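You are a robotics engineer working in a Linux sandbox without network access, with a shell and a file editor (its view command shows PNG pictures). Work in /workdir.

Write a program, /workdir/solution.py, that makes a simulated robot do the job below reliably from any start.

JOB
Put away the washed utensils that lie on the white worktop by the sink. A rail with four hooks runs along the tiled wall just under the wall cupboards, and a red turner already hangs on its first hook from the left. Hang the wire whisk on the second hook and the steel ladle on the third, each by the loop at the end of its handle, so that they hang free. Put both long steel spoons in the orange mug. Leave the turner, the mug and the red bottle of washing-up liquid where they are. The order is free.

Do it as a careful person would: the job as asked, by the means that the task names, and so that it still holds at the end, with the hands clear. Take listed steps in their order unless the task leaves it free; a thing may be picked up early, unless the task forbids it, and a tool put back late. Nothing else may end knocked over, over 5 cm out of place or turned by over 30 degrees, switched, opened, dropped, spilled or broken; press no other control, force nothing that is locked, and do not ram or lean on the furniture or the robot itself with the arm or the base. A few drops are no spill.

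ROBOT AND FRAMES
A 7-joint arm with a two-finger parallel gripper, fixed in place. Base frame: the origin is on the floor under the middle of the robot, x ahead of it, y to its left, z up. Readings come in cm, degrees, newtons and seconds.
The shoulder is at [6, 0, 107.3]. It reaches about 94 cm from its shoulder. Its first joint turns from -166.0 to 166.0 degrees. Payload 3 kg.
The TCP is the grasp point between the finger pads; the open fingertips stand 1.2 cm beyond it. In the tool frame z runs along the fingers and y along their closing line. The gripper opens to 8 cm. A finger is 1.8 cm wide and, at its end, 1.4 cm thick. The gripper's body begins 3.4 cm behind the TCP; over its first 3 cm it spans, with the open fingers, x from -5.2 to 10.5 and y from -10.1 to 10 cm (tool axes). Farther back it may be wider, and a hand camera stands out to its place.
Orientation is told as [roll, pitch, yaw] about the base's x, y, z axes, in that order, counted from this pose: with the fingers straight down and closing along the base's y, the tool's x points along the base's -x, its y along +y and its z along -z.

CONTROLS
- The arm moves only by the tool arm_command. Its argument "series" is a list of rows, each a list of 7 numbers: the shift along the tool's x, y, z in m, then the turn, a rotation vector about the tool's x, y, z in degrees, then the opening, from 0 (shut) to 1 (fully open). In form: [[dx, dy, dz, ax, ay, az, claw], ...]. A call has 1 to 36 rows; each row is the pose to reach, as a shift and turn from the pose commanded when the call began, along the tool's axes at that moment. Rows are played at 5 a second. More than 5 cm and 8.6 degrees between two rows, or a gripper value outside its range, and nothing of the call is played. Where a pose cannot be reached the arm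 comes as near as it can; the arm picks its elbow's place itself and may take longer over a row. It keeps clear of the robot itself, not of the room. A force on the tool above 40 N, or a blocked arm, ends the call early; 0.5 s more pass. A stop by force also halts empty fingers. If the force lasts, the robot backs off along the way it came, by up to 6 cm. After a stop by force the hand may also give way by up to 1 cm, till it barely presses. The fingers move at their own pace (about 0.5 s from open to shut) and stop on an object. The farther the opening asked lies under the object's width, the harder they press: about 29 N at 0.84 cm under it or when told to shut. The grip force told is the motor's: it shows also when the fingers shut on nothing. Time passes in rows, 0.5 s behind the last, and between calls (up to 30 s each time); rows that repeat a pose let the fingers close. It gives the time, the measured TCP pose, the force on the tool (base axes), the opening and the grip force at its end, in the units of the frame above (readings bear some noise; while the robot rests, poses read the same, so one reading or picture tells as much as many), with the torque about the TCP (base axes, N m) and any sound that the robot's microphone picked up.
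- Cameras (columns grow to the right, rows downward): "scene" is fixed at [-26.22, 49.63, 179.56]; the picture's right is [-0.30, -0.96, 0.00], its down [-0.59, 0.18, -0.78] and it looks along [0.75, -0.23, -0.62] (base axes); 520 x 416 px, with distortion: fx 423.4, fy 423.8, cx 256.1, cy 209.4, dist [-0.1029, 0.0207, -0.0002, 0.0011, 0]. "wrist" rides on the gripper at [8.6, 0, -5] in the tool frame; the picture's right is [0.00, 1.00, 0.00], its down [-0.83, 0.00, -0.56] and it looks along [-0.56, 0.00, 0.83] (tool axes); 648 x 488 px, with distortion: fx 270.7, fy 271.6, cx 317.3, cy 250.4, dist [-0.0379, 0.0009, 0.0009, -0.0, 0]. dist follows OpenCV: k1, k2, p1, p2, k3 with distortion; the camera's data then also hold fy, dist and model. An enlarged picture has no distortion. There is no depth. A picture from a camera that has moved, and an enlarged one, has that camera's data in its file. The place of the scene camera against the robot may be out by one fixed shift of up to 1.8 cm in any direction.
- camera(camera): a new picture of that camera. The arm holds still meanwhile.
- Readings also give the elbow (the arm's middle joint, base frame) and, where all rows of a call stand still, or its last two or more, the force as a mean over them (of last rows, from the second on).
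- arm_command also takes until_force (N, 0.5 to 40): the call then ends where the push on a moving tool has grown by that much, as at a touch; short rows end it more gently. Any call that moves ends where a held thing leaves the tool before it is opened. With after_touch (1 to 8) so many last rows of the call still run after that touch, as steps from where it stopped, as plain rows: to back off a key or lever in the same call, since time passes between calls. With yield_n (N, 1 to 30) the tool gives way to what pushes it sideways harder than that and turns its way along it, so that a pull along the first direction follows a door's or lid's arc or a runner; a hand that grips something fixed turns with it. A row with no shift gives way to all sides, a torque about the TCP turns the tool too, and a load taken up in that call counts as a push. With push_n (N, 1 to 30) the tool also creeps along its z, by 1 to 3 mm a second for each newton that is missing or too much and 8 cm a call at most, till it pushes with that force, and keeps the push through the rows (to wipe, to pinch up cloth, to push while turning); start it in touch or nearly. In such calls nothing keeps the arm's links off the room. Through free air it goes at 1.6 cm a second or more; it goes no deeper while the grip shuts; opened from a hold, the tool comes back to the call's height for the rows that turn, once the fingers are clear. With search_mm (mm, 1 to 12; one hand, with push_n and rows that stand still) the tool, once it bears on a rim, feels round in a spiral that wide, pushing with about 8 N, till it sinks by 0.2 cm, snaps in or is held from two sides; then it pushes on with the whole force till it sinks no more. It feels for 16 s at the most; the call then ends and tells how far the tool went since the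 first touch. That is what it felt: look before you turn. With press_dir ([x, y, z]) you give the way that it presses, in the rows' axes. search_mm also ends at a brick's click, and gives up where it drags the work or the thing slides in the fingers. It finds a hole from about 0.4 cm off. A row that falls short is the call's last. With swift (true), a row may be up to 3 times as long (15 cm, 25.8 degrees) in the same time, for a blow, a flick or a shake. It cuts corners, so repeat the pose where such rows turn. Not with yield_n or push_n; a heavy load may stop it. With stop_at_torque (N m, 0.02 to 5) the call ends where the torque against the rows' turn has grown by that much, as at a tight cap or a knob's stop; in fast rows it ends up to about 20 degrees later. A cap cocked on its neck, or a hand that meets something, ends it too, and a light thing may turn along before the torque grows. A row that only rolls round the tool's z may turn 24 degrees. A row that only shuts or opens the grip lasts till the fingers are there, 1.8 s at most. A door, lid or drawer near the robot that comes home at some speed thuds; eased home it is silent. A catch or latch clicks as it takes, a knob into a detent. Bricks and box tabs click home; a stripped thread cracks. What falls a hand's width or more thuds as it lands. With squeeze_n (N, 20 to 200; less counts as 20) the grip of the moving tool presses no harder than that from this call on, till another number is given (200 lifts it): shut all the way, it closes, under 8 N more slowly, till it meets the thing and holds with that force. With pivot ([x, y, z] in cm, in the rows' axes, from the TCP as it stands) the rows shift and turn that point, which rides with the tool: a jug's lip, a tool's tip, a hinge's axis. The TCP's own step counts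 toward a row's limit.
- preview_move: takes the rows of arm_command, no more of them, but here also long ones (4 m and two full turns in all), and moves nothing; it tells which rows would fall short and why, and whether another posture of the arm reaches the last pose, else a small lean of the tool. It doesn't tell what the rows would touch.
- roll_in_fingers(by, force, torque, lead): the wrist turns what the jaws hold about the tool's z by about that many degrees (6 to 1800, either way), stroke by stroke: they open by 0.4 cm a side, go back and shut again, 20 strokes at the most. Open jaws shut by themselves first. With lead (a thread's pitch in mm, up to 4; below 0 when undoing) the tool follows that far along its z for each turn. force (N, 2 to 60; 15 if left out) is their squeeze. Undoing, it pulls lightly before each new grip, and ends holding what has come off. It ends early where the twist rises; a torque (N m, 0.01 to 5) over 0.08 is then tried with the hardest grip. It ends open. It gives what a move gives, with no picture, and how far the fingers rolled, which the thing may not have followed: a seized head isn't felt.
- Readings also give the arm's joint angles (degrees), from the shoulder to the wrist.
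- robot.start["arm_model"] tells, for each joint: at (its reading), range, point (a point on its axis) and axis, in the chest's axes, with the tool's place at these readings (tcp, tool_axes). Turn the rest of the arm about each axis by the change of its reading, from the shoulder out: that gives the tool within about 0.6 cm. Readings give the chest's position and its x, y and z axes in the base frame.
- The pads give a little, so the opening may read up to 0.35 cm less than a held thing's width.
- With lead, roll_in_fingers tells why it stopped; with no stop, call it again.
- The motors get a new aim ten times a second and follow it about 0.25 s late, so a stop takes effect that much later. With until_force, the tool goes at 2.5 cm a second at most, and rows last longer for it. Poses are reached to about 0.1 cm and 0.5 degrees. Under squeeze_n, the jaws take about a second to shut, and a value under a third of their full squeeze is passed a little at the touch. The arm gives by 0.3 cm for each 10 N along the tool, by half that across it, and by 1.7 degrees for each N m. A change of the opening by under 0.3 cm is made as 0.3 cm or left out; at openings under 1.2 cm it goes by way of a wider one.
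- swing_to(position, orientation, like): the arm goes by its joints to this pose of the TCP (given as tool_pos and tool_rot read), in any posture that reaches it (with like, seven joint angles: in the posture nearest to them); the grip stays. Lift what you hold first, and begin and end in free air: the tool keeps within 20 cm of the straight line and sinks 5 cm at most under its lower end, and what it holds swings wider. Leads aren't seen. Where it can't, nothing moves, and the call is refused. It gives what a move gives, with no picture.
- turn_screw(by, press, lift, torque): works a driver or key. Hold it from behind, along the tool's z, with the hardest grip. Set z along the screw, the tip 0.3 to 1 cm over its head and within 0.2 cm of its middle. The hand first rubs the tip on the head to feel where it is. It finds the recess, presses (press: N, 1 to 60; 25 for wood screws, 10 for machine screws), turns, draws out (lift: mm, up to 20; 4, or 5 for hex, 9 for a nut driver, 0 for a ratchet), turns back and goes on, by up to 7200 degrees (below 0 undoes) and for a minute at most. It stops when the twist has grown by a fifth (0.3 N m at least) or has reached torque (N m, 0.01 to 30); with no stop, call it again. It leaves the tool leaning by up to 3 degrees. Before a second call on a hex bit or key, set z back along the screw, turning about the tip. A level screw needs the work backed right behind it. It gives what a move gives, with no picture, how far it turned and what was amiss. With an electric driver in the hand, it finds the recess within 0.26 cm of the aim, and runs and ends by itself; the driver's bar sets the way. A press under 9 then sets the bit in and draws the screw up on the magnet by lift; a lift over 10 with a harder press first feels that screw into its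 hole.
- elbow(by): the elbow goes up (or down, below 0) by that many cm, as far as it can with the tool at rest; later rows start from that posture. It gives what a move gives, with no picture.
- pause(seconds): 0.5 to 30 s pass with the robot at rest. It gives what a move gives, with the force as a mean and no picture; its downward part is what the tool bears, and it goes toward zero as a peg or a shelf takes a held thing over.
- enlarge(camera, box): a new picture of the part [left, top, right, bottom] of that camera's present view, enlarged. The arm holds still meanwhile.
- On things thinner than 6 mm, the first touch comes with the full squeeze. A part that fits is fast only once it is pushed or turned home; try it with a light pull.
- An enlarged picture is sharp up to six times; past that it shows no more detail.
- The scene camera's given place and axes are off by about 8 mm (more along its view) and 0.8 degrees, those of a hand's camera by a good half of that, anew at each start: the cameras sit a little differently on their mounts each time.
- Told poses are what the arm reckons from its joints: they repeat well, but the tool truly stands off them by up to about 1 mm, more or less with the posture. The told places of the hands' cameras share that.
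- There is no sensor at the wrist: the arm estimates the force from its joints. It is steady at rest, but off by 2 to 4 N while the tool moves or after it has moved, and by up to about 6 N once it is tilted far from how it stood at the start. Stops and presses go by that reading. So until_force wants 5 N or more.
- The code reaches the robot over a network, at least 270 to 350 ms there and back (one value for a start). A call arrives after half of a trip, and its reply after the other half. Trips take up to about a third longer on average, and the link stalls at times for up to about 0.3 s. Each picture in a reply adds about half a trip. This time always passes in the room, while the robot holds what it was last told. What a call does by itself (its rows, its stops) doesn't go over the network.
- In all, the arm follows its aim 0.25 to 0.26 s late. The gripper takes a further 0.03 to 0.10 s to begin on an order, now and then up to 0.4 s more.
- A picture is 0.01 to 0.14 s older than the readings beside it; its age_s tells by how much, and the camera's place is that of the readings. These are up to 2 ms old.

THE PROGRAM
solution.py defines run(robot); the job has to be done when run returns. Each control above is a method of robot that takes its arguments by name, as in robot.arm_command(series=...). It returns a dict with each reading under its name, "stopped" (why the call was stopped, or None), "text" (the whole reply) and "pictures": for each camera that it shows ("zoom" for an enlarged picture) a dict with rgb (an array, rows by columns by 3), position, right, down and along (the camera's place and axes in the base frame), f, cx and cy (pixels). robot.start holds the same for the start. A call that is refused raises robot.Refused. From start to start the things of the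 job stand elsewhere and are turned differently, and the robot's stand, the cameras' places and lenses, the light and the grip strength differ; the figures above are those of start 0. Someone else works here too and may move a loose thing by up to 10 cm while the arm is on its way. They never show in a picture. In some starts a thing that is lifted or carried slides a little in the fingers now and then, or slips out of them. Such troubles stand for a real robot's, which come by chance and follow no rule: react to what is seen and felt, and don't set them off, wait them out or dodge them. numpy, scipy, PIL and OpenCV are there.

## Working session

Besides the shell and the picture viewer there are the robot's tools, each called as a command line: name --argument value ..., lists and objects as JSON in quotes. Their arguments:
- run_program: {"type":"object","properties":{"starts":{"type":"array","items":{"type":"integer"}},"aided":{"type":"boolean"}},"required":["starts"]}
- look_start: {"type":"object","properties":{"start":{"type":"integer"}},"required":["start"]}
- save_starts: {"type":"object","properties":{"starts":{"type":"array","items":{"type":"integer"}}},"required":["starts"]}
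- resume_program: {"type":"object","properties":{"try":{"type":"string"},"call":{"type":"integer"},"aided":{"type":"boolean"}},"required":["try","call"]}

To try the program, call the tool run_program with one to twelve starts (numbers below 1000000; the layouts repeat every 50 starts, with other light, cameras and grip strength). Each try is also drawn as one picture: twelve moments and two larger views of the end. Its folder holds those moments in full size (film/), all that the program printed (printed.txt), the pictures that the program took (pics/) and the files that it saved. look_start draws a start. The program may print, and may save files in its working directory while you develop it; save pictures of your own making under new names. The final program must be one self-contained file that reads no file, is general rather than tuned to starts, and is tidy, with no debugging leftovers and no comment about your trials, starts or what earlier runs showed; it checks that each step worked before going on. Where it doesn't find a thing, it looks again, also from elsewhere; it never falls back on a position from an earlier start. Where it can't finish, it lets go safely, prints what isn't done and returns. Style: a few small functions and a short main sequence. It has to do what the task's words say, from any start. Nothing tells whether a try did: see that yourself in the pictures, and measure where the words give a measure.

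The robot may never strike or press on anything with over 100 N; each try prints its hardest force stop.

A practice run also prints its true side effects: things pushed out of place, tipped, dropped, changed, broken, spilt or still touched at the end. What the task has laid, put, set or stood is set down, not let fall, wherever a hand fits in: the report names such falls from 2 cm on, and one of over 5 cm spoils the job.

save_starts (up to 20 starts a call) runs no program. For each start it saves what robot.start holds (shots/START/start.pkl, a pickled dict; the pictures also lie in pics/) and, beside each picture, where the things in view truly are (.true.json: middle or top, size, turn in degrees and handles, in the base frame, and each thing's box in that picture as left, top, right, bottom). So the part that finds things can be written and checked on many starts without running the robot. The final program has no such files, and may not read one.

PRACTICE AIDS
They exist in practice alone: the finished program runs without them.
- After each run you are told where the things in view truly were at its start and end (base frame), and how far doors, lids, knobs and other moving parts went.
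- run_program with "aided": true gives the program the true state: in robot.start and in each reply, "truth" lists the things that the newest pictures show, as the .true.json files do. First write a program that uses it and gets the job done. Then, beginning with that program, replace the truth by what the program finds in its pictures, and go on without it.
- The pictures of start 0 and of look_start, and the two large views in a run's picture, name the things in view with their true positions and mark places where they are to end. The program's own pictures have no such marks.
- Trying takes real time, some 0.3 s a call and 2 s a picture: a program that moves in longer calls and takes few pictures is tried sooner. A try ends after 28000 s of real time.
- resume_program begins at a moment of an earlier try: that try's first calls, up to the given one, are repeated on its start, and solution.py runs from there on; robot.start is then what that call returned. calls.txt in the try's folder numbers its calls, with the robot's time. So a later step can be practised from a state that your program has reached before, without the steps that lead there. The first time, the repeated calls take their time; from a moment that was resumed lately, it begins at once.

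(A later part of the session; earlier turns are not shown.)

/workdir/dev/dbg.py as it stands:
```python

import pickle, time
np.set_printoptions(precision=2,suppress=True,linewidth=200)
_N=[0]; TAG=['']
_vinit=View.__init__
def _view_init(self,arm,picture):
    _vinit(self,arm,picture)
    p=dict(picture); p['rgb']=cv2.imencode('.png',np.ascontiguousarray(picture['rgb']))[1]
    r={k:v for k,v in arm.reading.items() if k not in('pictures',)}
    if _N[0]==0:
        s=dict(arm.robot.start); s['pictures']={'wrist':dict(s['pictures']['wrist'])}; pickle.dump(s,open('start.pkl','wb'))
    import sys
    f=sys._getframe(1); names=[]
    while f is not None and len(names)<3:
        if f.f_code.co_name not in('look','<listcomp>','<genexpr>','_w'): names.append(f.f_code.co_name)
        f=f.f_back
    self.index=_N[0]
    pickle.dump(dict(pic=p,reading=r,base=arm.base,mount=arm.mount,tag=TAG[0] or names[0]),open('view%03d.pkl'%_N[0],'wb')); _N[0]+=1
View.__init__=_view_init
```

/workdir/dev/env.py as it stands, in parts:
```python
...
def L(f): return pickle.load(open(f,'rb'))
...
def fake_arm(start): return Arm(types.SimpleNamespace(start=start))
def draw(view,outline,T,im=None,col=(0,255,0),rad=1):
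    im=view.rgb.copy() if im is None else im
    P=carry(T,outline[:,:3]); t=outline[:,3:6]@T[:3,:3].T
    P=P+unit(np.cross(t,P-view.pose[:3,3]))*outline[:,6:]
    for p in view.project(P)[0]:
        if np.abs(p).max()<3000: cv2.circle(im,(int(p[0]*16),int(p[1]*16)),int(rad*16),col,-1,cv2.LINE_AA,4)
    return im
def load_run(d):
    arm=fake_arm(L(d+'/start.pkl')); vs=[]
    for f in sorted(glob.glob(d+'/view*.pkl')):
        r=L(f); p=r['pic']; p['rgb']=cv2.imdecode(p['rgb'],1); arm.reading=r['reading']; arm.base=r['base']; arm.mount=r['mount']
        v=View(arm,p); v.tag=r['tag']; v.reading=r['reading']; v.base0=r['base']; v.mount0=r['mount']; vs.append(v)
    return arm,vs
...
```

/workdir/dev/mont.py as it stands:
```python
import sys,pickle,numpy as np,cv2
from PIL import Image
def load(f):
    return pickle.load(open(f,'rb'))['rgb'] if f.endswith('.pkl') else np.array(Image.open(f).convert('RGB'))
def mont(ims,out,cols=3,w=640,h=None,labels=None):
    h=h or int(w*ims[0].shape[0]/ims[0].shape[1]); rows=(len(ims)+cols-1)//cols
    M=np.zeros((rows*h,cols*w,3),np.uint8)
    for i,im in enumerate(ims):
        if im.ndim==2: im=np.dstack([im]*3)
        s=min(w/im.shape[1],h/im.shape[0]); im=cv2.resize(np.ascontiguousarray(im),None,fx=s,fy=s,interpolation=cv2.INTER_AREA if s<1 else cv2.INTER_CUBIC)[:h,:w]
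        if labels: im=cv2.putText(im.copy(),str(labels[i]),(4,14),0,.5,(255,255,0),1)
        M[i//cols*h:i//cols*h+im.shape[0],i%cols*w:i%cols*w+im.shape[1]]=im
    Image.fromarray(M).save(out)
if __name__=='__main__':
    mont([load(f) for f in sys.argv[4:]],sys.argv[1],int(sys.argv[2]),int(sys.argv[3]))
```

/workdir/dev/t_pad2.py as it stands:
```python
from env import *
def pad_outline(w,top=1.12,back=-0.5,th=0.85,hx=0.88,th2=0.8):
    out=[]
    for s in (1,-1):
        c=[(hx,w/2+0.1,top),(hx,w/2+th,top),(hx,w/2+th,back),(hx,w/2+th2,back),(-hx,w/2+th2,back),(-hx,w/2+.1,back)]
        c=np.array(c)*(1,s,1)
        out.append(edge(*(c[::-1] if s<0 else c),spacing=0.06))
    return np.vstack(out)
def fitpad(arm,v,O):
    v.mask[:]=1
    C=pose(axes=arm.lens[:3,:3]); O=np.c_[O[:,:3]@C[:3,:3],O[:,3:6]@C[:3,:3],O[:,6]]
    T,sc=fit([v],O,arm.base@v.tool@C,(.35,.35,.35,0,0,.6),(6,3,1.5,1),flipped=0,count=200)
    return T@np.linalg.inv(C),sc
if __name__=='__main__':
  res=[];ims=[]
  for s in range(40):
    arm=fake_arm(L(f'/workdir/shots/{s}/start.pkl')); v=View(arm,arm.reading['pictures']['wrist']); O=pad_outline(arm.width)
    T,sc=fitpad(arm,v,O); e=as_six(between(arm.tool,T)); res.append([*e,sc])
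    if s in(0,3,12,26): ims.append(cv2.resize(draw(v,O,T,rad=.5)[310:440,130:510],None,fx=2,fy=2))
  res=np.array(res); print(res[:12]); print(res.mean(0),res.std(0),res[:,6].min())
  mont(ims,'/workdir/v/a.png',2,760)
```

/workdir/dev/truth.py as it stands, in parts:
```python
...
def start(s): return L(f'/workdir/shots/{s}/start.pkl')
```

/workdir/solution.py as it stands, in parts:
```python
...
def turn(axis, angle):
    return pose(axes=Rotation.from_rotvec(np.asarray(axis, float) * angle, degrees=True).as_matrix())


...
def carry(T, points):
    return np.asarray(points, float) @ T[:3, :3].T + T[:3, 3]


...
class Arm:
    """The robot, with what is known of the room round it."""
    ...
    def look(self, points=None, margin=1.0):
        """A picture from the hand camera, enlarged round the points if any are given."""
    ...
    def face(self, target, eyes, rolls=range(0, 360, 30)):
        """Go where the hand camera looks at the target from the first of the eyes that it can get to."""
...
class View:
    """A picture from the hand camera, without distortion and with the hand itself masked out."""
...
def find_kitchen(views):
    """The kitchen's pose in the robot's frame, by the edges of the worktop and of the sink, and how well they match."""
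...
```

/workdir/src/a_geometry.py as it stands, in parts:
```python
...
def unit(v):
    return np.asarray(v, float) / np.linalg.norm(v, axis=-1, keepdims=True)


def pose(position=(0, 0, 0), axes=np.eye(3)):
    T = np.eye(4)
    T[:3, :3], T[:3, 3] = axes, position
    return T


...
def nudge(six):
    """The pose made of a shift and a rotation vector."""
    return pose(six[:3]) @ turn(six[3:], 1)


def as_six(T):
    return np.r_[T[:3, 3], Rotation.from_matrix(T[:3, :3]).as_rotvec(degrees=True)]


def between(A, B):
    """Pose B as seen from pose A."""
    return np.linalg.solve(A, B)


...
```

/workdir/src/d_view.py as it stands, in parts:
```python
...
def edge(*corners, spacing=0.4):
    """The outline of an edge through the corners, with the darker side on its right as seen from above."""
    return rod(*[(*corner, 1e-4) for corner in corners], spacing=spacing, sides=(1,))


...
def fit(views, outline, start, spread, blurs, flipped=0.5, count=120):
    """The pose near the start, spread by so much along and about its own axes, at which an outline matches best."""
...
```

View /workdir/start0/pics/000_wrist.png

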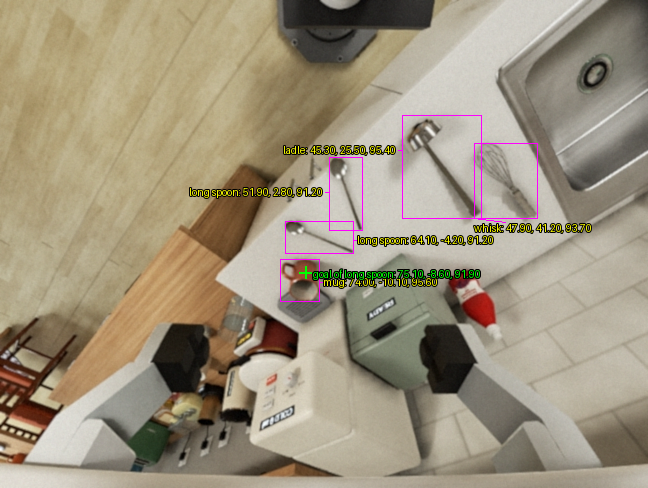

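```bash
cd /workdir && ls runs/007_start2 runs/007_start7 && cat > dev/show.py <<'E'
from env import *
d=sys.argv[1]; arm,vs=load_run(d); idx=[int(a) for a in sys.argv[4:]] or range(len(vs))
mont([vs[i].rgb for i in idx],'/workdir/v/a.png',int(sys.argv[2]),int(sys.argv[3]),labels=[f'{i} {vs[i].tag}' for i in idx])
E
cd dev && python show.py ../runs/007_start2 5 400; cat ../shots/0/pics/000_wrist.true.json | head -c 3000
```

```text
runs/007_start2:
calls.txt
film
film.png
pics
printed.txt
solution.py
start.pkl
view000.pkl
view001.pkl
view002.pkl
view003.pkl
view004.pkl
view005.pkl
view006.pkl
view007.pkl
view008.pkl
view009.pkl
view010.pkl
view011.pkl
view012.pkl
view013.pkl
view014.pkl
view015.pkl
view016.pkl
view017.pkl
view018.pkl
view019.pkl
view020.pkl
view021.pkl

runs/007_start7:
calls.txt
film
film.png
pics
printed.txt
solution.py
start.pkl
view000.pkl
view001.pkl
view002.pkl
view003.pkl
view004.pkl
view005.pkl
view006.pkl
view007.pkl
view008.pkl
view009.pkl
view010.pkl
view011.pkl
view012.pkl
view013.pkl
view014.pkl
view015.pkl
view016.pkl
view017.pkl
view018.pkl
view019.pkl
view020.pkl
view021.pkl
{"time_s": 0.0, "things": [{"name": "long spoon", "centre": [64.1, -4.2, 91.2], "size": [4.0, 20.9, 0.8], "yaw": 153.0, "tilt": 1, "foot_top_z": [90.6, 91.9], "box": [285, 221, 353, 253]}, {"name": "mug", "centre": [74.0, -10.1, 95.6], "size": [11.9, 8.0, 9.2], "yaw": -126.0, "tilt": 0, "foot_top_z": [91.0, 100.2], "handles": [[70.9, -14.3, 96.2]], "box": [280, 259, 319, 301]}, {"name": "whisk", "centre": [47.9, 41.2, 93.7], "size": [28.9, 5.6, 5.3], "yaw": -130.0, "tilt": 0, "foot_top_z": [91.0, 96.3], "handles": [[52.9, 47.5, 92.4]], "box": [474, 143, 537, 218]}, {"name": "ladle", "centre": [45.3, 25.5, 95.4], "size": [30.9, 8.2, 8.7], "yaw": -135.0, "tilt": 0, "foot_top_z":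 [91.0, 99.7], "handles": [[49.3, 29.3, 92.7]], "box": [402, 115, 481, 218]}, {"name": "long spoon", "centre": [51.9, 2.8, 91.2], "size": [4.0, 20.9, 0.8], "yaw": 112.0, "tilt": 1, "foot_top_z": [90.6, 91.9], "box": [329, 157, 362, 230]}]}
```

View /workdir/v/a.png

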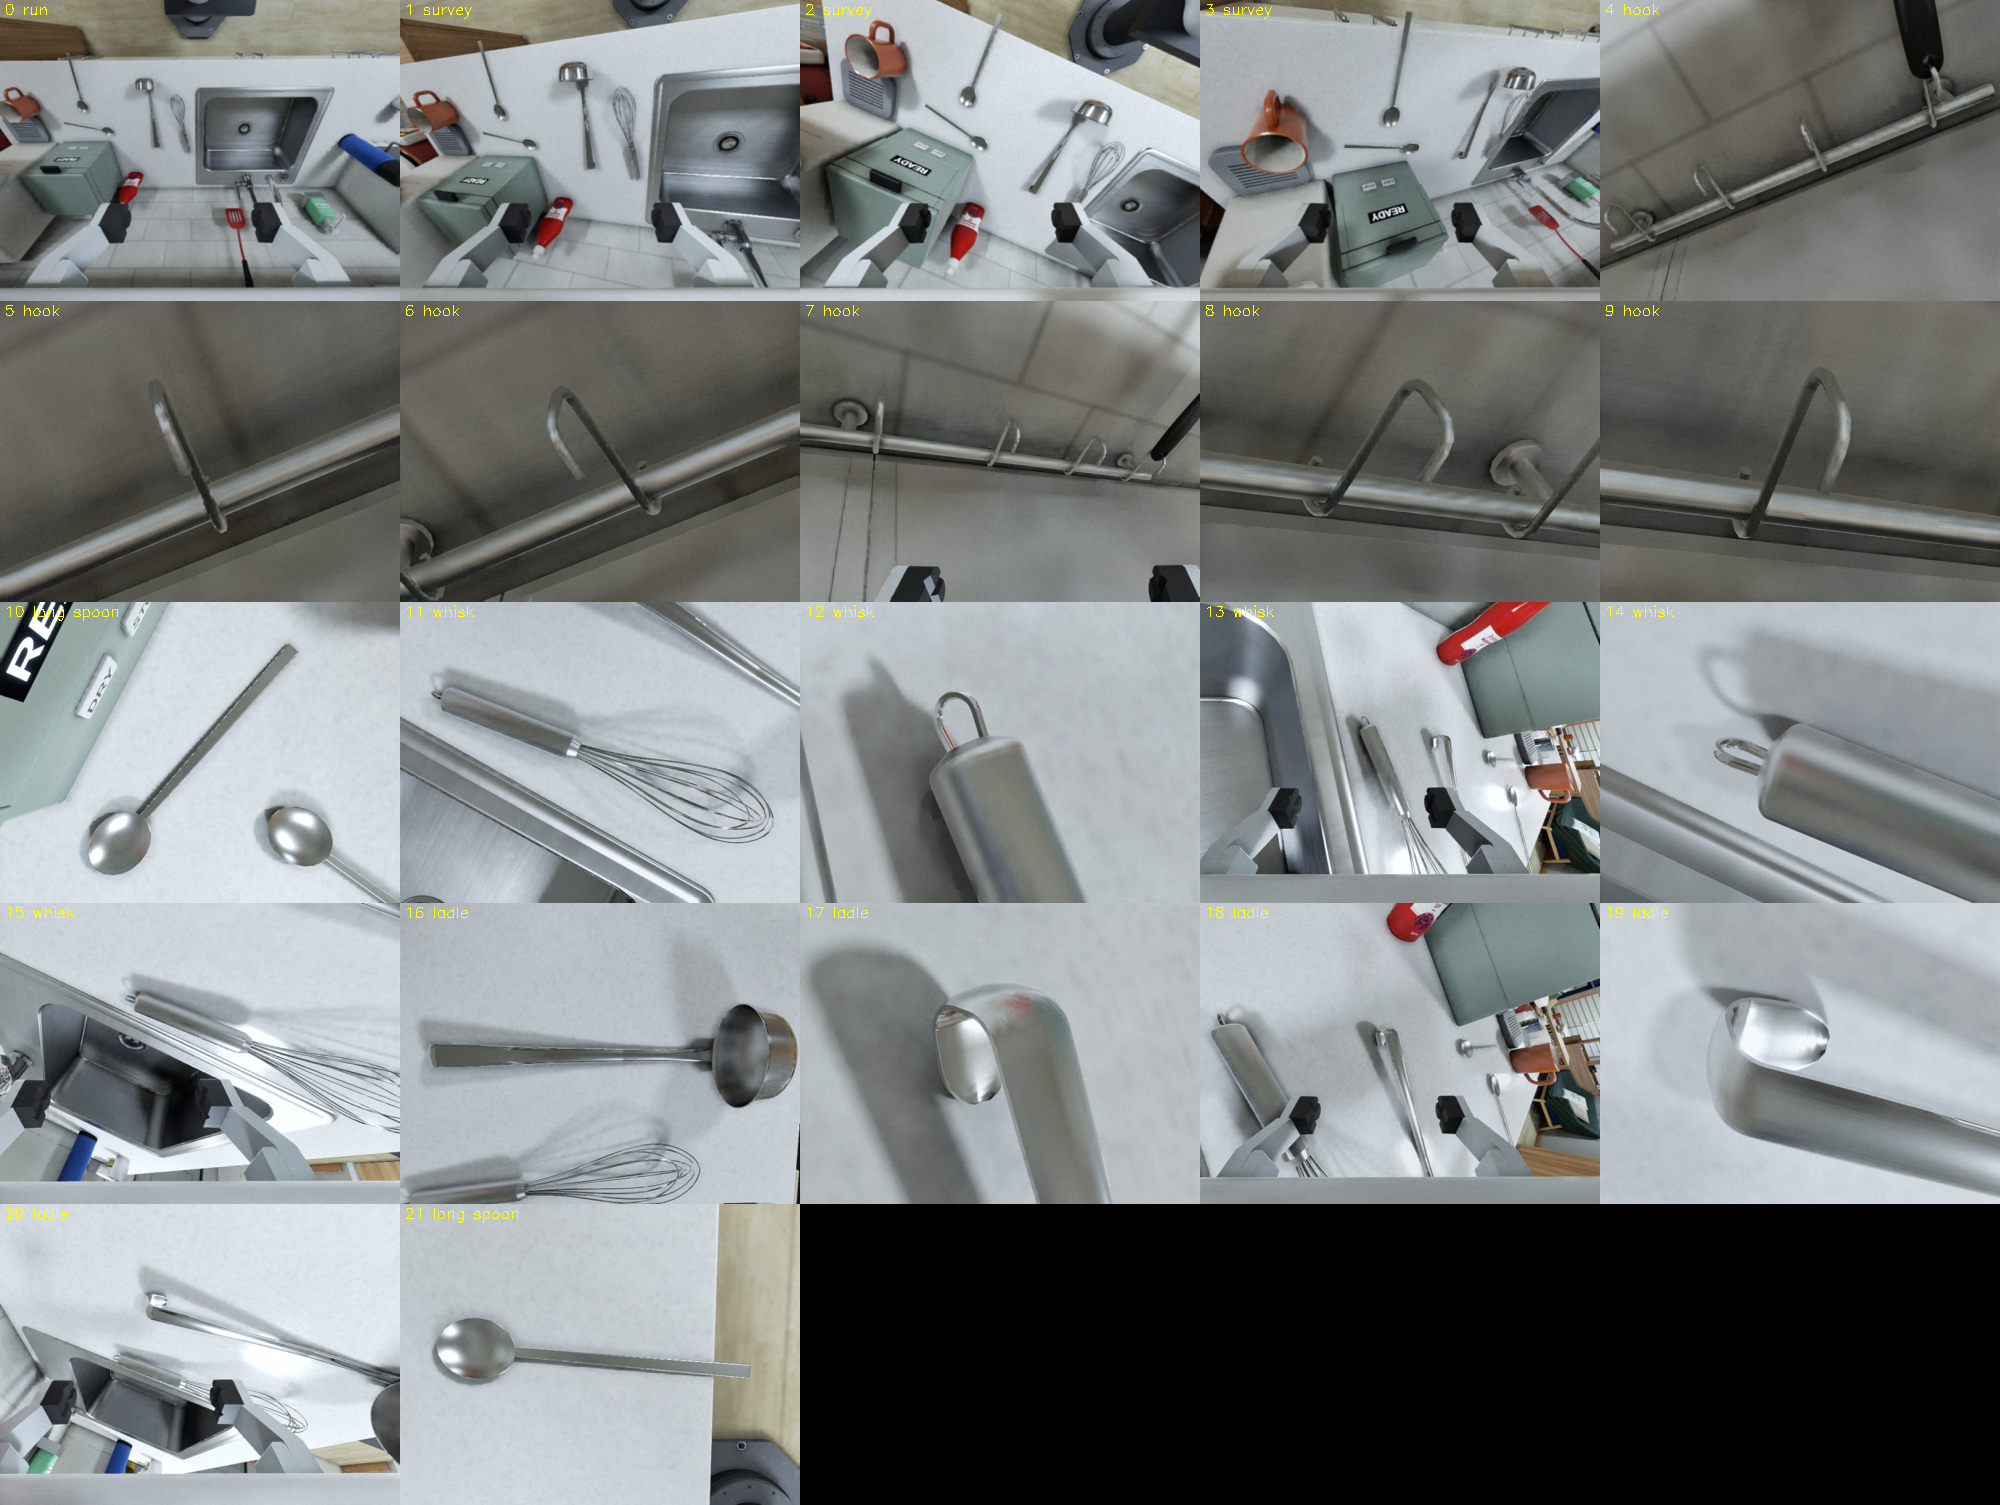

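```bash
cd /workdir && cat > dev/ex5.py <<'E'
def run(robot):
    arm=Arm(robot); t0=time.time()
    K,sc=find_kitchen([View(arm,robot.start['pictures']['wrist'])]); arm.base=np.linalg.inv(K)
    c=np.array((-24.5,-56,106.))
    arm.face((-35,-42,91),[(-52,-40,134)]); TAG[0]='survey'; arm.look()
    TAG[0]='pad'
    for s in (1,-1): arm.look([carry(arm.tool,(0,s*4.5,0))],1.6)
    TAG[0]='cal'
    for (az,el),roll in (((0,20),0),((0,25),60),((25,30),120),((0,35),180),((-25,25),150),((-30,30),210),((-20,15),270),((25,15),300),((30,20),0),((0,45),0),((-30,25),0)):
        d=carry(turn(Z,az)@turn(Y,el),(-1,0,0))
        try: arm.face(c,[c+d*k for k in (24,27,30)],(roll,roll+15,roll-15))
        except Failed as e: print(az,el,roll,e); continue
        arm.look([c],9)
    print(arm.reading['time_s'],time.time()-t0)
E
cat src/[a-d]_*.py dev/dbg.py dev/ex5.py > solution.py
```

```text
(no output)
```

run_program --starts '[2,7,10]' --aided true

```text
start 2: the program ran to its end; ended at 48 s after 28 calls; force stops 0; side effects: none; picture: runs/008_start2/film.png
truly, at the start (base frame, cm): long spoon middle [55.5, -47.6, 91.2], turned -12.0 degrees; mug middle [43.5, -67.6, 95.6], turned 171.0 degrees; whisk middle [55.0, -7.0, 93.7], turned -172.0 degrees; second utensil rail hook top [86.5, 5.0, 142.5], turned -90.0 degrees; ladle middle [50.0, -19.0, 95.4], turned 180.0 degrees; third utensil rail hook top [86.5, -5.0, 142.5], turned -90.0 degrees; long spoon middle [38.3, -46.1, 91.2], turned -95.0 degrees
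truly, at the end (base frame, cm): long spoon middle [55.5, -47.6, 91.2], turned -12.0 degrees; mug middle [43.5, -67.6, 95.6], turned 171.0 degrees; whisk middle [55.0, -7.0, 93.7], turned -172.0 degrees; second utensil rail hook top [86.5, 5.0, 142.5], turned -90.0 degrees; ladle middle [50.0, -19.0, 95.4], turned 180.0 degrees; third utensil rail hook top [86.5, -5.0, 142.5], turned -90.0 degrees; long spoon middle [38.3, -46.1, 91.2], turned -95.0 degrees; food waste dryer start key middle [61.8, -48.5, 98.0], slid to -0.0 (shut 0.0, open 0.2); food waste dryer stop key middle [61.8, -53.5, 98.0], slid to -0.0 (shut 0.0, open 0.2); waste dryer lid middle [72.8, -51.0, 113.8], turned to -0.0 degrees (shut 0.0, open 95.0); food waste dryer middle [73.0, -51.0, 101.0], turned -90.0 degrees; purifier temperature dial middle [49.4, -69.5, 122.5], turned to -0.0 degrees (shut 0.0, open 120.0); washing-up liquid middle [83.0, -33.0, 102.2], turned -90.0 degrees; food waste dryer plug middle [91.1, -54.0, 107.0], turned -90.0 degrees
truly, parts that move: purifier temperature dial turns from 0 (shut) to 120 (open) degrees: -0 at the start, -0 to -0 on the way, -0 at the end; waste dryer lid turns from 0 (shut) to 95 (open) degrees: -0 at the start, -0 to -0 on the way, -0 at the end; food waste dryer start key slides from 0 (shut) to 2 (open) mm: -0 at the start, -0 to -0 on the way, -0 at the end; food waste dryer stop key slides from 0 (shut) to 2 (open) mm: -0 at the start, -0 to -0 on the way, -0 at the end
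25 15 300 no free place to look from
47.6 57.60494351387024

start 7: the program ran to its end; ended at 46 s after 28 calls; force stops 0; side effects: mug was pushed out of place; picture: runs/008_start7/film.png
truly, at the start (base frame, cm): long spoon middle [47.6, 14.7, 91.2], turned 107.0 degrees; mug middle [72.7, -6.7, 95.6], turned 109.0 degrees; whisk middle [43.8, 49.6, 93.7], turned 52.0 degrees; second utensil rail hook top [54.1, 75.3, 142.5], turned -45.0 degrees; ladle middle [45.3, 32.5, 95.4], turned -135.0 degrees; third utensil rail hook top [61.2, 68.2, 142.5], turned -45.0 degrees; long spoon middle [61.8, 24.1, 91.2], turned -138.0 degrees
truly, at the end (base frame, cm): long spoon middle [47.6, 14.7, 91.2], turned 107.0 degrees; mug middle [75.2, -0.6, 95.6], turned 101.0 degrees; whisk middle [43.8, 49.6, 93.7], turned 52.0 degrees; second utensil rail hook top [54.1, 75.3, 142.5], turned -45.0 degrees; ladle middle [45.3, 32.5, 95.4], turned -135.0 degrees; third utensil rail hook top [61.2, 68.2, 142.5], turned -45.0 degrees; long spoon middle [61.8, 24.1, 91.2], turned -138.0 degrees; purifier temperature dial middle [80.5, -3.6, 122.5], turned to -0.0 degrees (shut 0.0, open 120.0); food waste dryer stop key middle [78.0, 16.5, 98.0], slid to -0.0 (shut 0.0, open 0.2); food waste dryer start key middle [74.5, 20.0, 98.0], slid to -0.0 (shut 0.0, open 0.2); hot water unlock key middle [86.7, -8.7, 119.0], slid to -0.0 (shut 0.0, open 0.2); waste dryer lid middle [84.0, 26.0, 113.8], turned to -0.0 degrees (shut 0.0, open 95.0); purifier full cup key middle [86.7, -8.7, 122.0], slid to -0.0 (shut 0.0, open 0.2); purifier half cup key middle [86.7, -8.7, 125.0], slid to -0.0 (shut 0.0, open 0.2); food waste dryer middle [84.1, 26.2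, 101.0], turned -45.0 degrees; washing-up liquid middle [78.5, 46.0, 102.2], turned -45.0 degrees
truly, parts that move: purifier temperature dial turns from 0 (shut) to 120 (open) degrees: -0 at the start, -0 to -0 on the way, -0 at the end; waste dryer lid turns from 0 (shut) to 95 (open) degrees: -0 at the start, -0 to -0 on the way, -0 at the end; food waste dryer start key slides from 0 (shut) to 2 (open) mm: -0 at the start, -0 to -0 on the way, -0 at the end; purifier half cup key slides from 0 (shut) to 2 (open) mm: -0 at the start, -0 to -0 on the way, -0 at the end; purifier full cup key slides from 0 (shut) to 2 (open) mm: -0 at the start, -0 to -0 on the way, -0 at the end; food waste dryer stop key slides from 0 (shut) to 2 (open) mm: -0 at the start, -0 to -0 on the way, -0 at the end; hot water unlock key slides from 0 (shut) to 2 (open) mm: -0 at the start, -0 to -0 on the way, -0 at the end; rice cooker cook key slides from 0 (shut) to 2 (open) mm: -0 at the start, -0 to -0 on the way, -0 at the end
-30 25 0 no free place to look from
45.2 58.0255229473114

start 10: the program ran to its end; ended at 75 s after 40 calls; force stops 0; side effects: none; picture: runs/008_start10/film.png
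truly, at the start (base frame, cm): long spoon middle [20.5, 27.0, 91.2], turned 30.0 degrees; mug middle [36.1, 14.2, 95.6], turned -147.0 degrees; whisk middle [9.2, 54.4, 93.7], turned -135.0 degrees; ladle middle [17.0, 46.7, 95.4], turned -135.0 degrees; long spoon middle [39.0, 31.1, 91.2], turned -123.0 degrees
truly, at the end (base frame, cm): long spoon middle [20.5, 27.0, 91.2], turned 30.0 degrees; mug middle [35.0, 15.3, 95.6], turned -148.0 degrees; whisk middle [9.2, 54.4, 93.7], turned -135.0 degrees; ladle middle [17.0, 46.7, 95.4], turned -135.0 degrees; long spoon middle [39.0, 31.1, 91.2], turned -123.0 degrees; purifier temperature dial middle [52.3, 10.5, 122.5], turned to -0.0 degrees (shut 0.0, open 120.0); food waste dryer stop key middle [49.7, 30.7, 98.0], slid to -0.0 (shut 0.0, open 0.2); food waste dryer start key middle [46.2, 34.2, 98.0], slid to -0.0 (shut 0.0, open 0.2); hot water unlock key middle [58.4, 5.4, 119.0], slid to -0.0 (shut 0.0, open 0.2); waste dryer lid middle [55.7, 40.1, 113.8], turned to -0.0 degrees (shut 0.0, open 95.0); purifier full cup key middle [58.4, 5.4, 122.0], slid to -0.0 (shut 0.0, open 0.2); purifier half cup key middle [58.4, 5.4, 125.0], slid to -0.0 (shut 0.0, open 0.2); food waste dryer middle [55.9, 40.3, 101.0], turned -45.0 degrees; washing-up liquid middle [50.2, 60.1, 102.2], turned -45.0 degrees
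truly, parts that move: purifier temperature dial turns from 0 (shut) to 120 (open) degrees: -0 at the start, -0 to -0 on the way, -0 at the end; waste dryer lid turns from 0 (shut) to 95 (open) degrees: -0 at the start, -0 to -0 on the way, -0 at the end; food waste dryer start key slides from 0 (shut) to 2 (open) mm: -0 at the start, -0 to -0 on the way, -0 at the end; food waste dryer stop key slides from 0 (shut) to 2 (open) mm: -0 at the start, -0 to -0 on the way, -0 at the end; purifier half cup key slides from 0 (shut) to 2 (open) mm: -0 at the start, -0 to -0 on the way, -0 at the end; purifier full cup key slides from 0 (shut) to 2 (open) mm: -0 at the start, -0 to -0 on the way, -0 at the end; hot water unlock key slides from 0 (shut) to 2 (open) mm: -0 at the start, -0 to -0 on the way, -0 at the end; rice cooker cook key slides from 0 (shut) to 2 (open) mm: -0 at the start, -0 to -0 on the way, -0 at the end
0 20 0 no free place to look from
0 25 60 no free place to look from
-30 25 0 no free place to look from
74.4 85.1737072467804
```

```bash
cd /workdir/dev && cat > t_he.py <<'E'
from env import *
from t_pad2 import pad_outline,fitpad
def handeye(arm,vs):
    sift=cv2.SIFT_create(contrastThreshold=0.02); sp=[]
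    for v in vs:
        k,d=sift.detectAndCompute(cv2.cvtColor(v.rgb,cv2.COLOR_RGB2GRAY),v.mask)
        px=np.array([q.pt for q in k])-0.25
        sp.append((unit(np.c_[(px-v.centre)/v.focal,np.ones(len(k))]),d))
    pairs=[]
    for (a,(ra,da)),(b,(rb,db)) in itertools.combinations(zip(vs,sp),2):
        tw=[m for m,n in cv2.BFMatcher().knnMatch(da,db,k=2) if m.distance<0.7*n.distance]
        if len(tw)>3: pairs.append((a,b,ra[[m.queryIdx for m in tw]],rb[[m.trainIdx for m in tw]]))
    def misses(six):
        out=[]
        for a,b,ra,rb in pairs:
            st=between(a.told@nudge(six),b.told@nudge(six))
            pa,pb=np.cross(st[:3,3],ra),np.cross(st[:3,3],rb@st[:3,:3].T)
            out.append(700*(ra*pb).sum(1)/np.sqrt((pa**2+pb**2).sum(1)))
        return np.concatenate(out)
    six=np.zeros(6)
    for sc in (20,8,3,1.5): six=least_squares(misses,six,loss='cauchy',f_scale=sc).x
    m=misses(six); return six,len(m),np.median(np.abs(m))
if __name__=='__main__':
  ims=[]
  for s in (2,7,10):
    arm,vs=load_run(f'../runs/008_start{s}'); cal=[v for v in vs if v.tag=='cal']
    six,n,med=handeye(arm,cal); print(s,six,n,med)
    for k in range(2): print('   half',handeye(arm,cal[k::2])[0])
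    arm.mount=nudge(six); np.save(f'mount{s}.npy',six)
    for v in vs[2:4]: ims.append(draw(v,pad_outline(v.reading['gripper_width']),arm.base@v.tool))
    print([v.reading['gripper_width'] for v in vs])
  mont(ims,'/workdir/v/a.png',2,648)
E
python t_he.py
```

```text
2 [-0.   -0.74 -2.53 -2.27  0.85 -1.2 ] 3315 1.3870091116510503
   half [ 0.39  0.65 -5.15 -0.03 -0.07  0.  ]
   half [ 0.37  0.55 -4.61 -0.09 -0.08  0.27]
[8.0, 8.0, 8.0, 8.0, 8.0, 8.0, 8.0, 8.0, 8.0, 8.0, 8.0, 8.0, 8.0, 8.0]
7 [ 0.68  0.36 -6.27  0.44  0.01 -0.14] 3542 0.6829987607319704
   half [ 0.78  0.58 -8.37  0.39 -0.09  0.19]
   half [ -0.82   4.91 -11.41   6.65   0.69  11.37]
[8.01, 8.01, 8.01, 8.01, 8.01, 8.01, 8.01, 8.01, 8.01, 8.01, 8.01, 8.01, 8.01, 8.01]
10 [  0.28   1.76 -12.63   0.63   0.33   0.13] 1764 0.45654070540561187
   half [  0.35   3.32 -21.46   1.09   0.52  -1.46]
   half [ 0.19  1.16 -7.33  0.82  0.34  0.63]
[8.0, 8.0, 8.0, 8.0, 8.0, 8.0, 8.0, 8.0, 8.0, 8.0, 8.0, 8.0]
```

View /workdir/v/a.png

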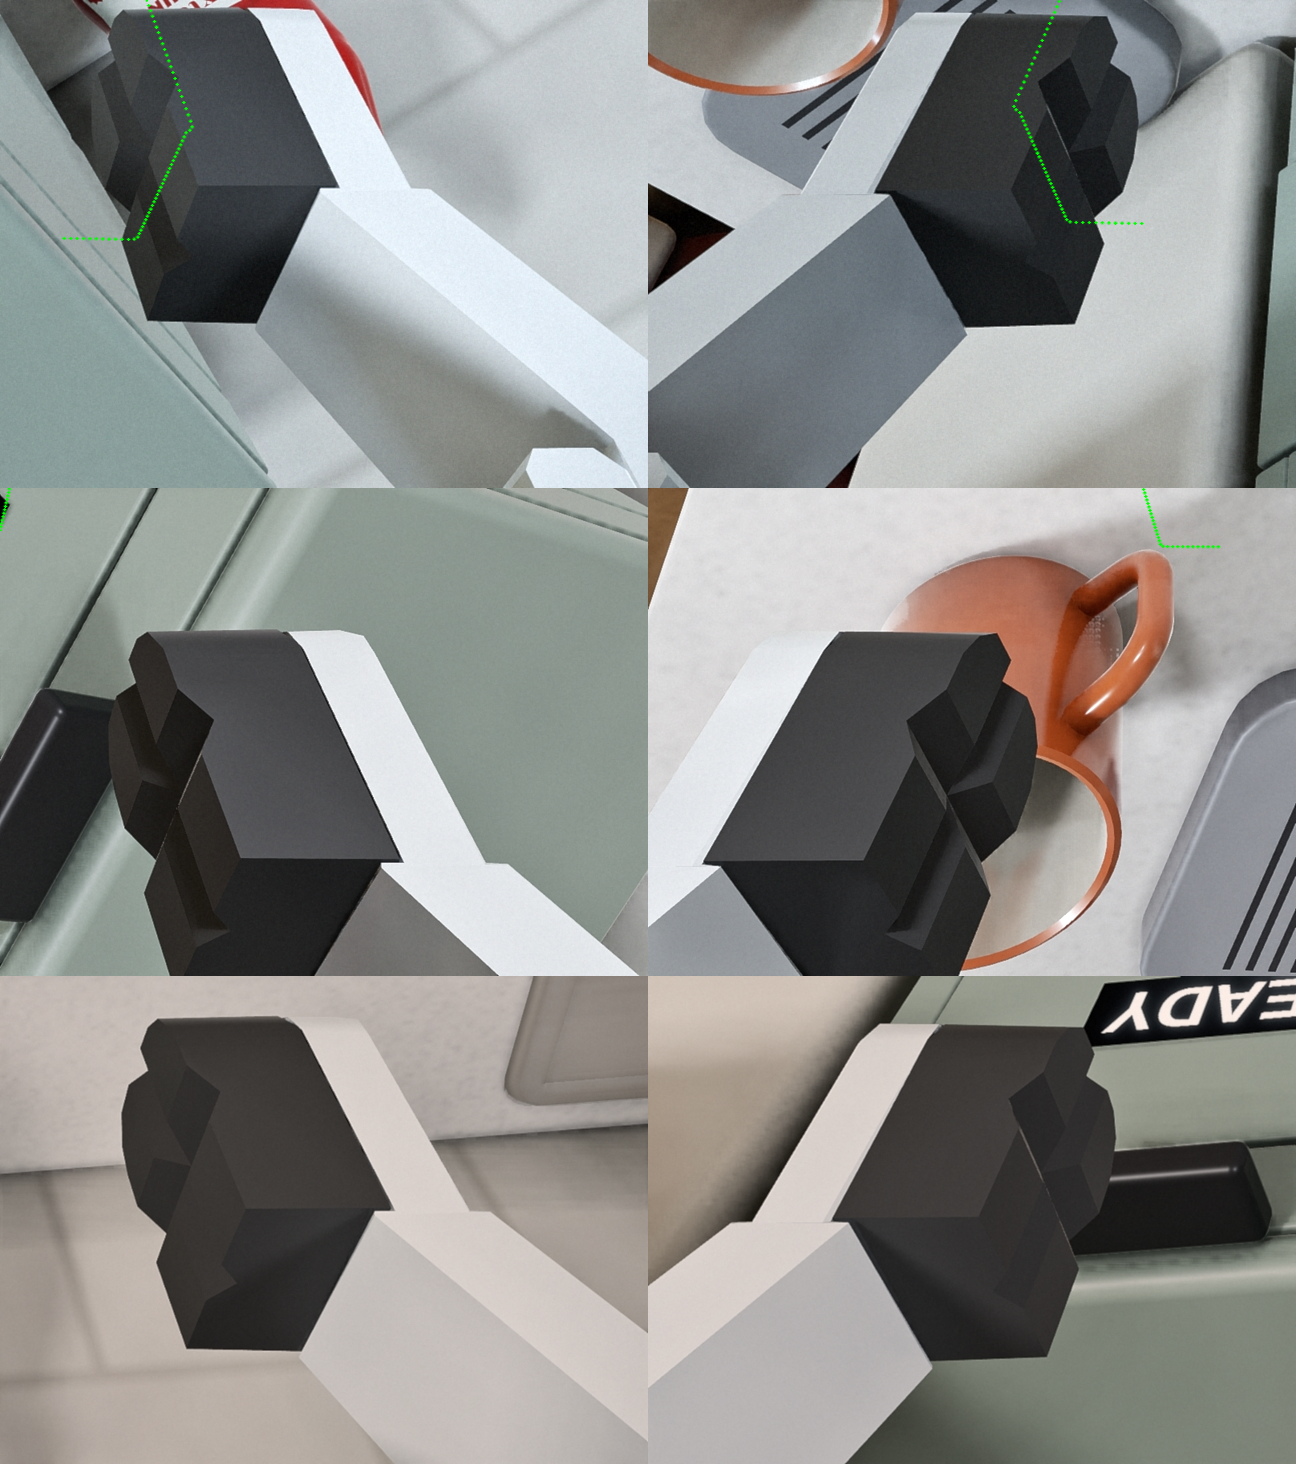

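```bash
cd /workdir/dev && cat > t_he2.py <<'E'
from env import *
arm,vs=load_run('../runs/008_start10'); R,Lv=vs[2],vs[3]
def ray(v,p): return np.r_[(np.array(p)-v.centre)/v.focal,1]
P={}
for n,(a,b) in dict(A=((246,232),(332,241)),C=((188,372),(400,381))).items():
    ra,rb=ray(R,a),ray(Lv,b); d=8/np.linalg.norm(ra-rb); P[n]=(ra+rb)/2*d; print(n,ra*d,rb*d); P[n+'d']=d
for n,k,(a,b) in (('B','A',((392,235),(191,246))),('D','C',((304,375),(284,385)))):
    ra,rb=ray(R,a),ray(Lv,b); print(n,np.linalg.norm(ra-rb)*P[k+'d']/2)
lens=arm.lens@turn((0.63,0.33,0.13),1)
A,C=carry(lens,P['A']),carry(lens,P['C']); print('tool frame (told position)',A,C)
# top silhouette
top=carry(pose(axes=lens[:3,:3]),(ray(R,(230,41))+ray(Lv,(370,48)))/2); o=lens[:3,3]
for x in (A[0],A[0]-.1,A[0]-.2,A[0]-.3): print(x,o+top*(x-o[0])/top[0])
E
python t_he2.py
```

```text
A [3.78 3.85 8.4 ] [-4.22  3.91  8.4 ]
C [3.79 5.29 9.35] [-4.21  5.35  9.35]
B 4.9266264768301
D 4.833833049476454
tool frame (told position) [ 0.66 -0.19 -0.32] [-1.07 -0.18 -0.33]
0.659011115015594 [ 0.66 -0.13  1.2 ]
0.559011115015594 [ 0.56 -0.14  1.28]
0.45901111501559394 [ 0.46 -0.14  1.36]
0.35901111501559396 [ 0.36 -0.14  1.44]
```

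```bash
cd /workdir/dev && cat > t_pad3.py <<'E'
from env import *
def pad_outline(w,top=1.17,back=-0.35,hx=0.865):
    c=np.array([(hx,0.15,top),(hx,0.86,top),(hx,0.93,back),(hx,0.83,back),(-hx,0.83,back),(-hx,0,back)])+(0,w/2,0)
    return np.vstack([edge(*c,spacing=0.06),edge(*c[::-1]*(1,-1,1),spacing=0.06)])
def cal(arm,vs,blurs,k=1):
    for v in vs: v.mask[:]=1; v.cache={}
    C=pose(axes=arm.lens[:3,:3]); O=pad_outline(8); O=np.c_[O[:,:3]@C[:3,:3],O[:,3:6]@C[:3,:3],O[:,6]]
    tool=arm.base@vs[0].tool
    T,sc=fit(vs,O,tool@C,np.array((.35,.35,.5,0,0,.6))*k,blurs,flipped=0,count=200)
    lens=between(T@np.linalg.inv(C),tool@arm.lens)
    arm.mount=arm.mount@between(arm.lens,lens)
    return sc
if __name__=='__main__':
  ims=[]
  for s in (2,7,10):
    arm,vs=load_run(f'../runs/008_start{s}')
    for i in (0,1):
        arm.mount=np.eye(4); sc=cal(arm,[vs[i]],(6,3,1.5,1)); print(s,as_six(arm.mount),sc)
    sc=cal(arm,vs[2:4],(8,4,2),.2); print('  zoom',as_six(arm.mount),sc); np.save(f'mount{s}.npy',as_six(arm.mount))
    for v in vs[2:4]: ims.append(draw(v,pad_outline(8),arm.base@v.tool))
  mont(ims,'/workdir/v/a.png',2,500)
  res=[]
  for s in range(40):
    arm=fake_arm(L(f'/workdir/shots/{s}/start.pkl')); v=View(arm,arm.reading['pictures']['wrist']); sc=cal(arm,[v],(6,3,1.5,1)); res.append([*as_six(arm.mount),sc])
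  res=np.array(res); print(res.mean(0),res.std(0),res[:,6].min())
E
python t_pad3.py
```

```text
2 [ 0.32 -0.13 -0.63 -0.   -0.    0.18] 1.3100277
2 [ 0.25 -0.1  -0.6   0.   -0.    0.25] 1.3608608
  zoom [ 0.22 -0.13 -0.59  0.   -0.    0.36] 0.59822816
7 [ 0.59 -0.69  0.64  0.    0.    0.04] 1.3891045
7 [ 0.5  -0.63  0.66  0.    0.    0.09] 1.4881293
  zoom [ 0.48 -0.61  0.69  0.    0.    0.15] 0.51778585
10 [ 0.28 -0.22 -0.06  0.    0.    0.41] 1.4438114
10 [ 0.36 -0.19 -0.04  0.   -0.    0.41] 1.4619966
  zoom [ 0.35 -0.21 -0.03 -0.   -0.    0.35] 0.62337893
[ 0.08 -0.17  0.35 -0.   -0.    0.01  1.4 ] [0.28 0.29 0.55 0.   0.   0.28 0.07] 1.2319051027297974
```

View /workdir/v/a.png

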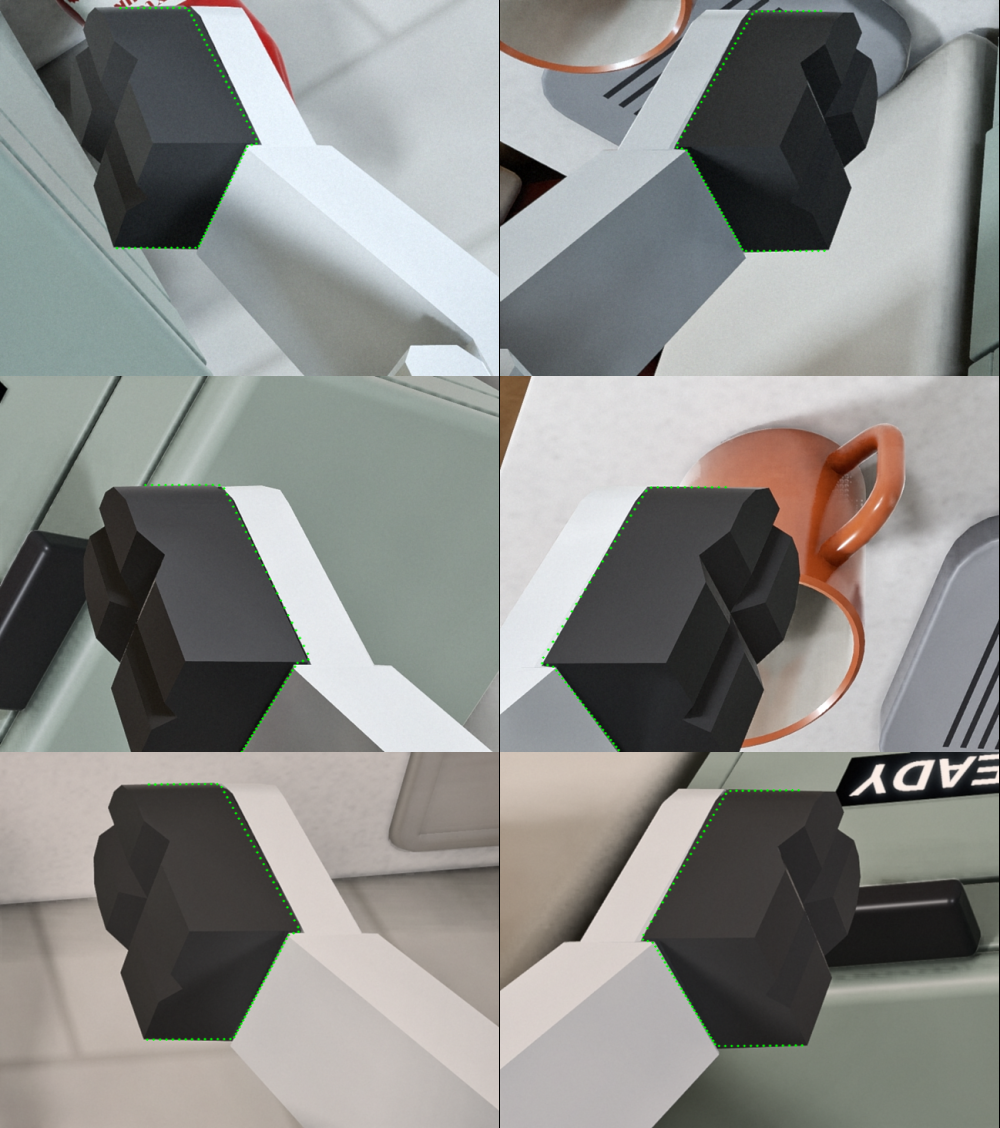

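```bash
cd /workdir/dev && cat > t_cal2.py <<'E'
from env import *
import t_pad3
from t_pad3 import cal
def pad_outline(w,top=1.17,back=-0.35,hx=0.865):
    c=np.array([(hx,0.15,top),(hx,0.92,top),(hx,0.94,back),(hx,0.83,back),(-hx,0.83,back),(-hx,0,back)])+(0,w/2,DZ)
    return np.vstack([edge(*c,spacing=0.06),edge(*c[::-1]*(1,-1,1),spacing=0.06)])
t_pad3.pad_outline=pad_outline
TR={2:pose((86.5,5,0)),7:pose((54.1,75.3,0))@turn(Z,45),10:pose((81.5,45,0))}
TR[10]=turn(Z,45)@pose((81.5,45,0)); TR[7]=turn(Z,45)@pose((91.5,15,0))
ROT={2:(-.06,-.08),7:(.42,-.04),10:(.63,.33)}
if __name__=='__main__':
 for DZ in (0,-.38):
  for s in (2,7,10):
    arm,vs=load_run(f'../runs/007_start{s}'); arm.base=np.linalg.inv(TR[s])
    arm.mount=turn((*ROT[s],0),1); cal(arm,vs[1:4],(6,3,1.5,1)); print(DZ,s,as_six(arm.mount))
    if DZ: np.save(f'mount{s}.npy',as_six(arm.mount))
    for y,ids in ((0,(5,8)),(-10,(6,9))):
        T,sc=fit([vs[i] for i in ids],HOOK_OUTLINE,pose((0,y,SEAT)),(.5,.5,.5,0,0,0),(8,4,2.5,1.5),flipped=1); print('    ',T[:3,3],sc)
E
python t_cal2.py
```

```text
0 2 [ 0.36 -0.19 -0.64 -0.06 -0.08  0.28]
     [  0.28   0.04 142.3 ] 0.69073856
     [  0.33  -9.91 142.34] 0.714028
0 7 [ 0.68 -0.55  0.58  0.42 -0.04 -0.05]
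     [  0.39  -0.17 142.73] 0.727865
     [  0.47 -10.16 142.54] 0.65374446
0 10 [ 0.31 -0.07 -0.11  0.63  0.33  0.21]
     [  0.12   0.02 142.37] 0.74747974
     [  0.26  -9.87 142.39] 0.72867614
-0.38 2 [ 0.36  0.03 -0.95 -0.06 -0.08  0.28]
     [  0.08   0.05 142.39] 0.68214154
     [  0.14  -9.99 142.41] 0.69517636
-0.38 7 [ 0.68 -0.34  0.27  0.42 -0.04 -0.06]
     [  0.41   0.05 142.59] 0.6878962
     [  0.39 -10.08 142.59] 0.68946177
-0.38 10 [ 0.31  0.15 -0.42  0.63  0.33  0.21]
     [ -0.09   0.11 142.38] 0.698094
     [  0.1   -9.85 142.43] 0.7430116
```

```bash
cd /workdir/dev && cat > t_m1.py <<'E'
from env import *
ims=[];lab=[]
for s in (2,7,10):
    arm,vs=load_run(f'../runs/007_start{s}'); w=[i for i,v in enumerate(vs) if v.tag=='whisk']
    for k in (0,1,3): ims.append(vs[w[k]].rgb); lab.append((s,w[k]))
mont(ims,'/workdir/v/a.png',3,600,labels=lab)
E
python t_m1.py
```

```text
(no output)
```

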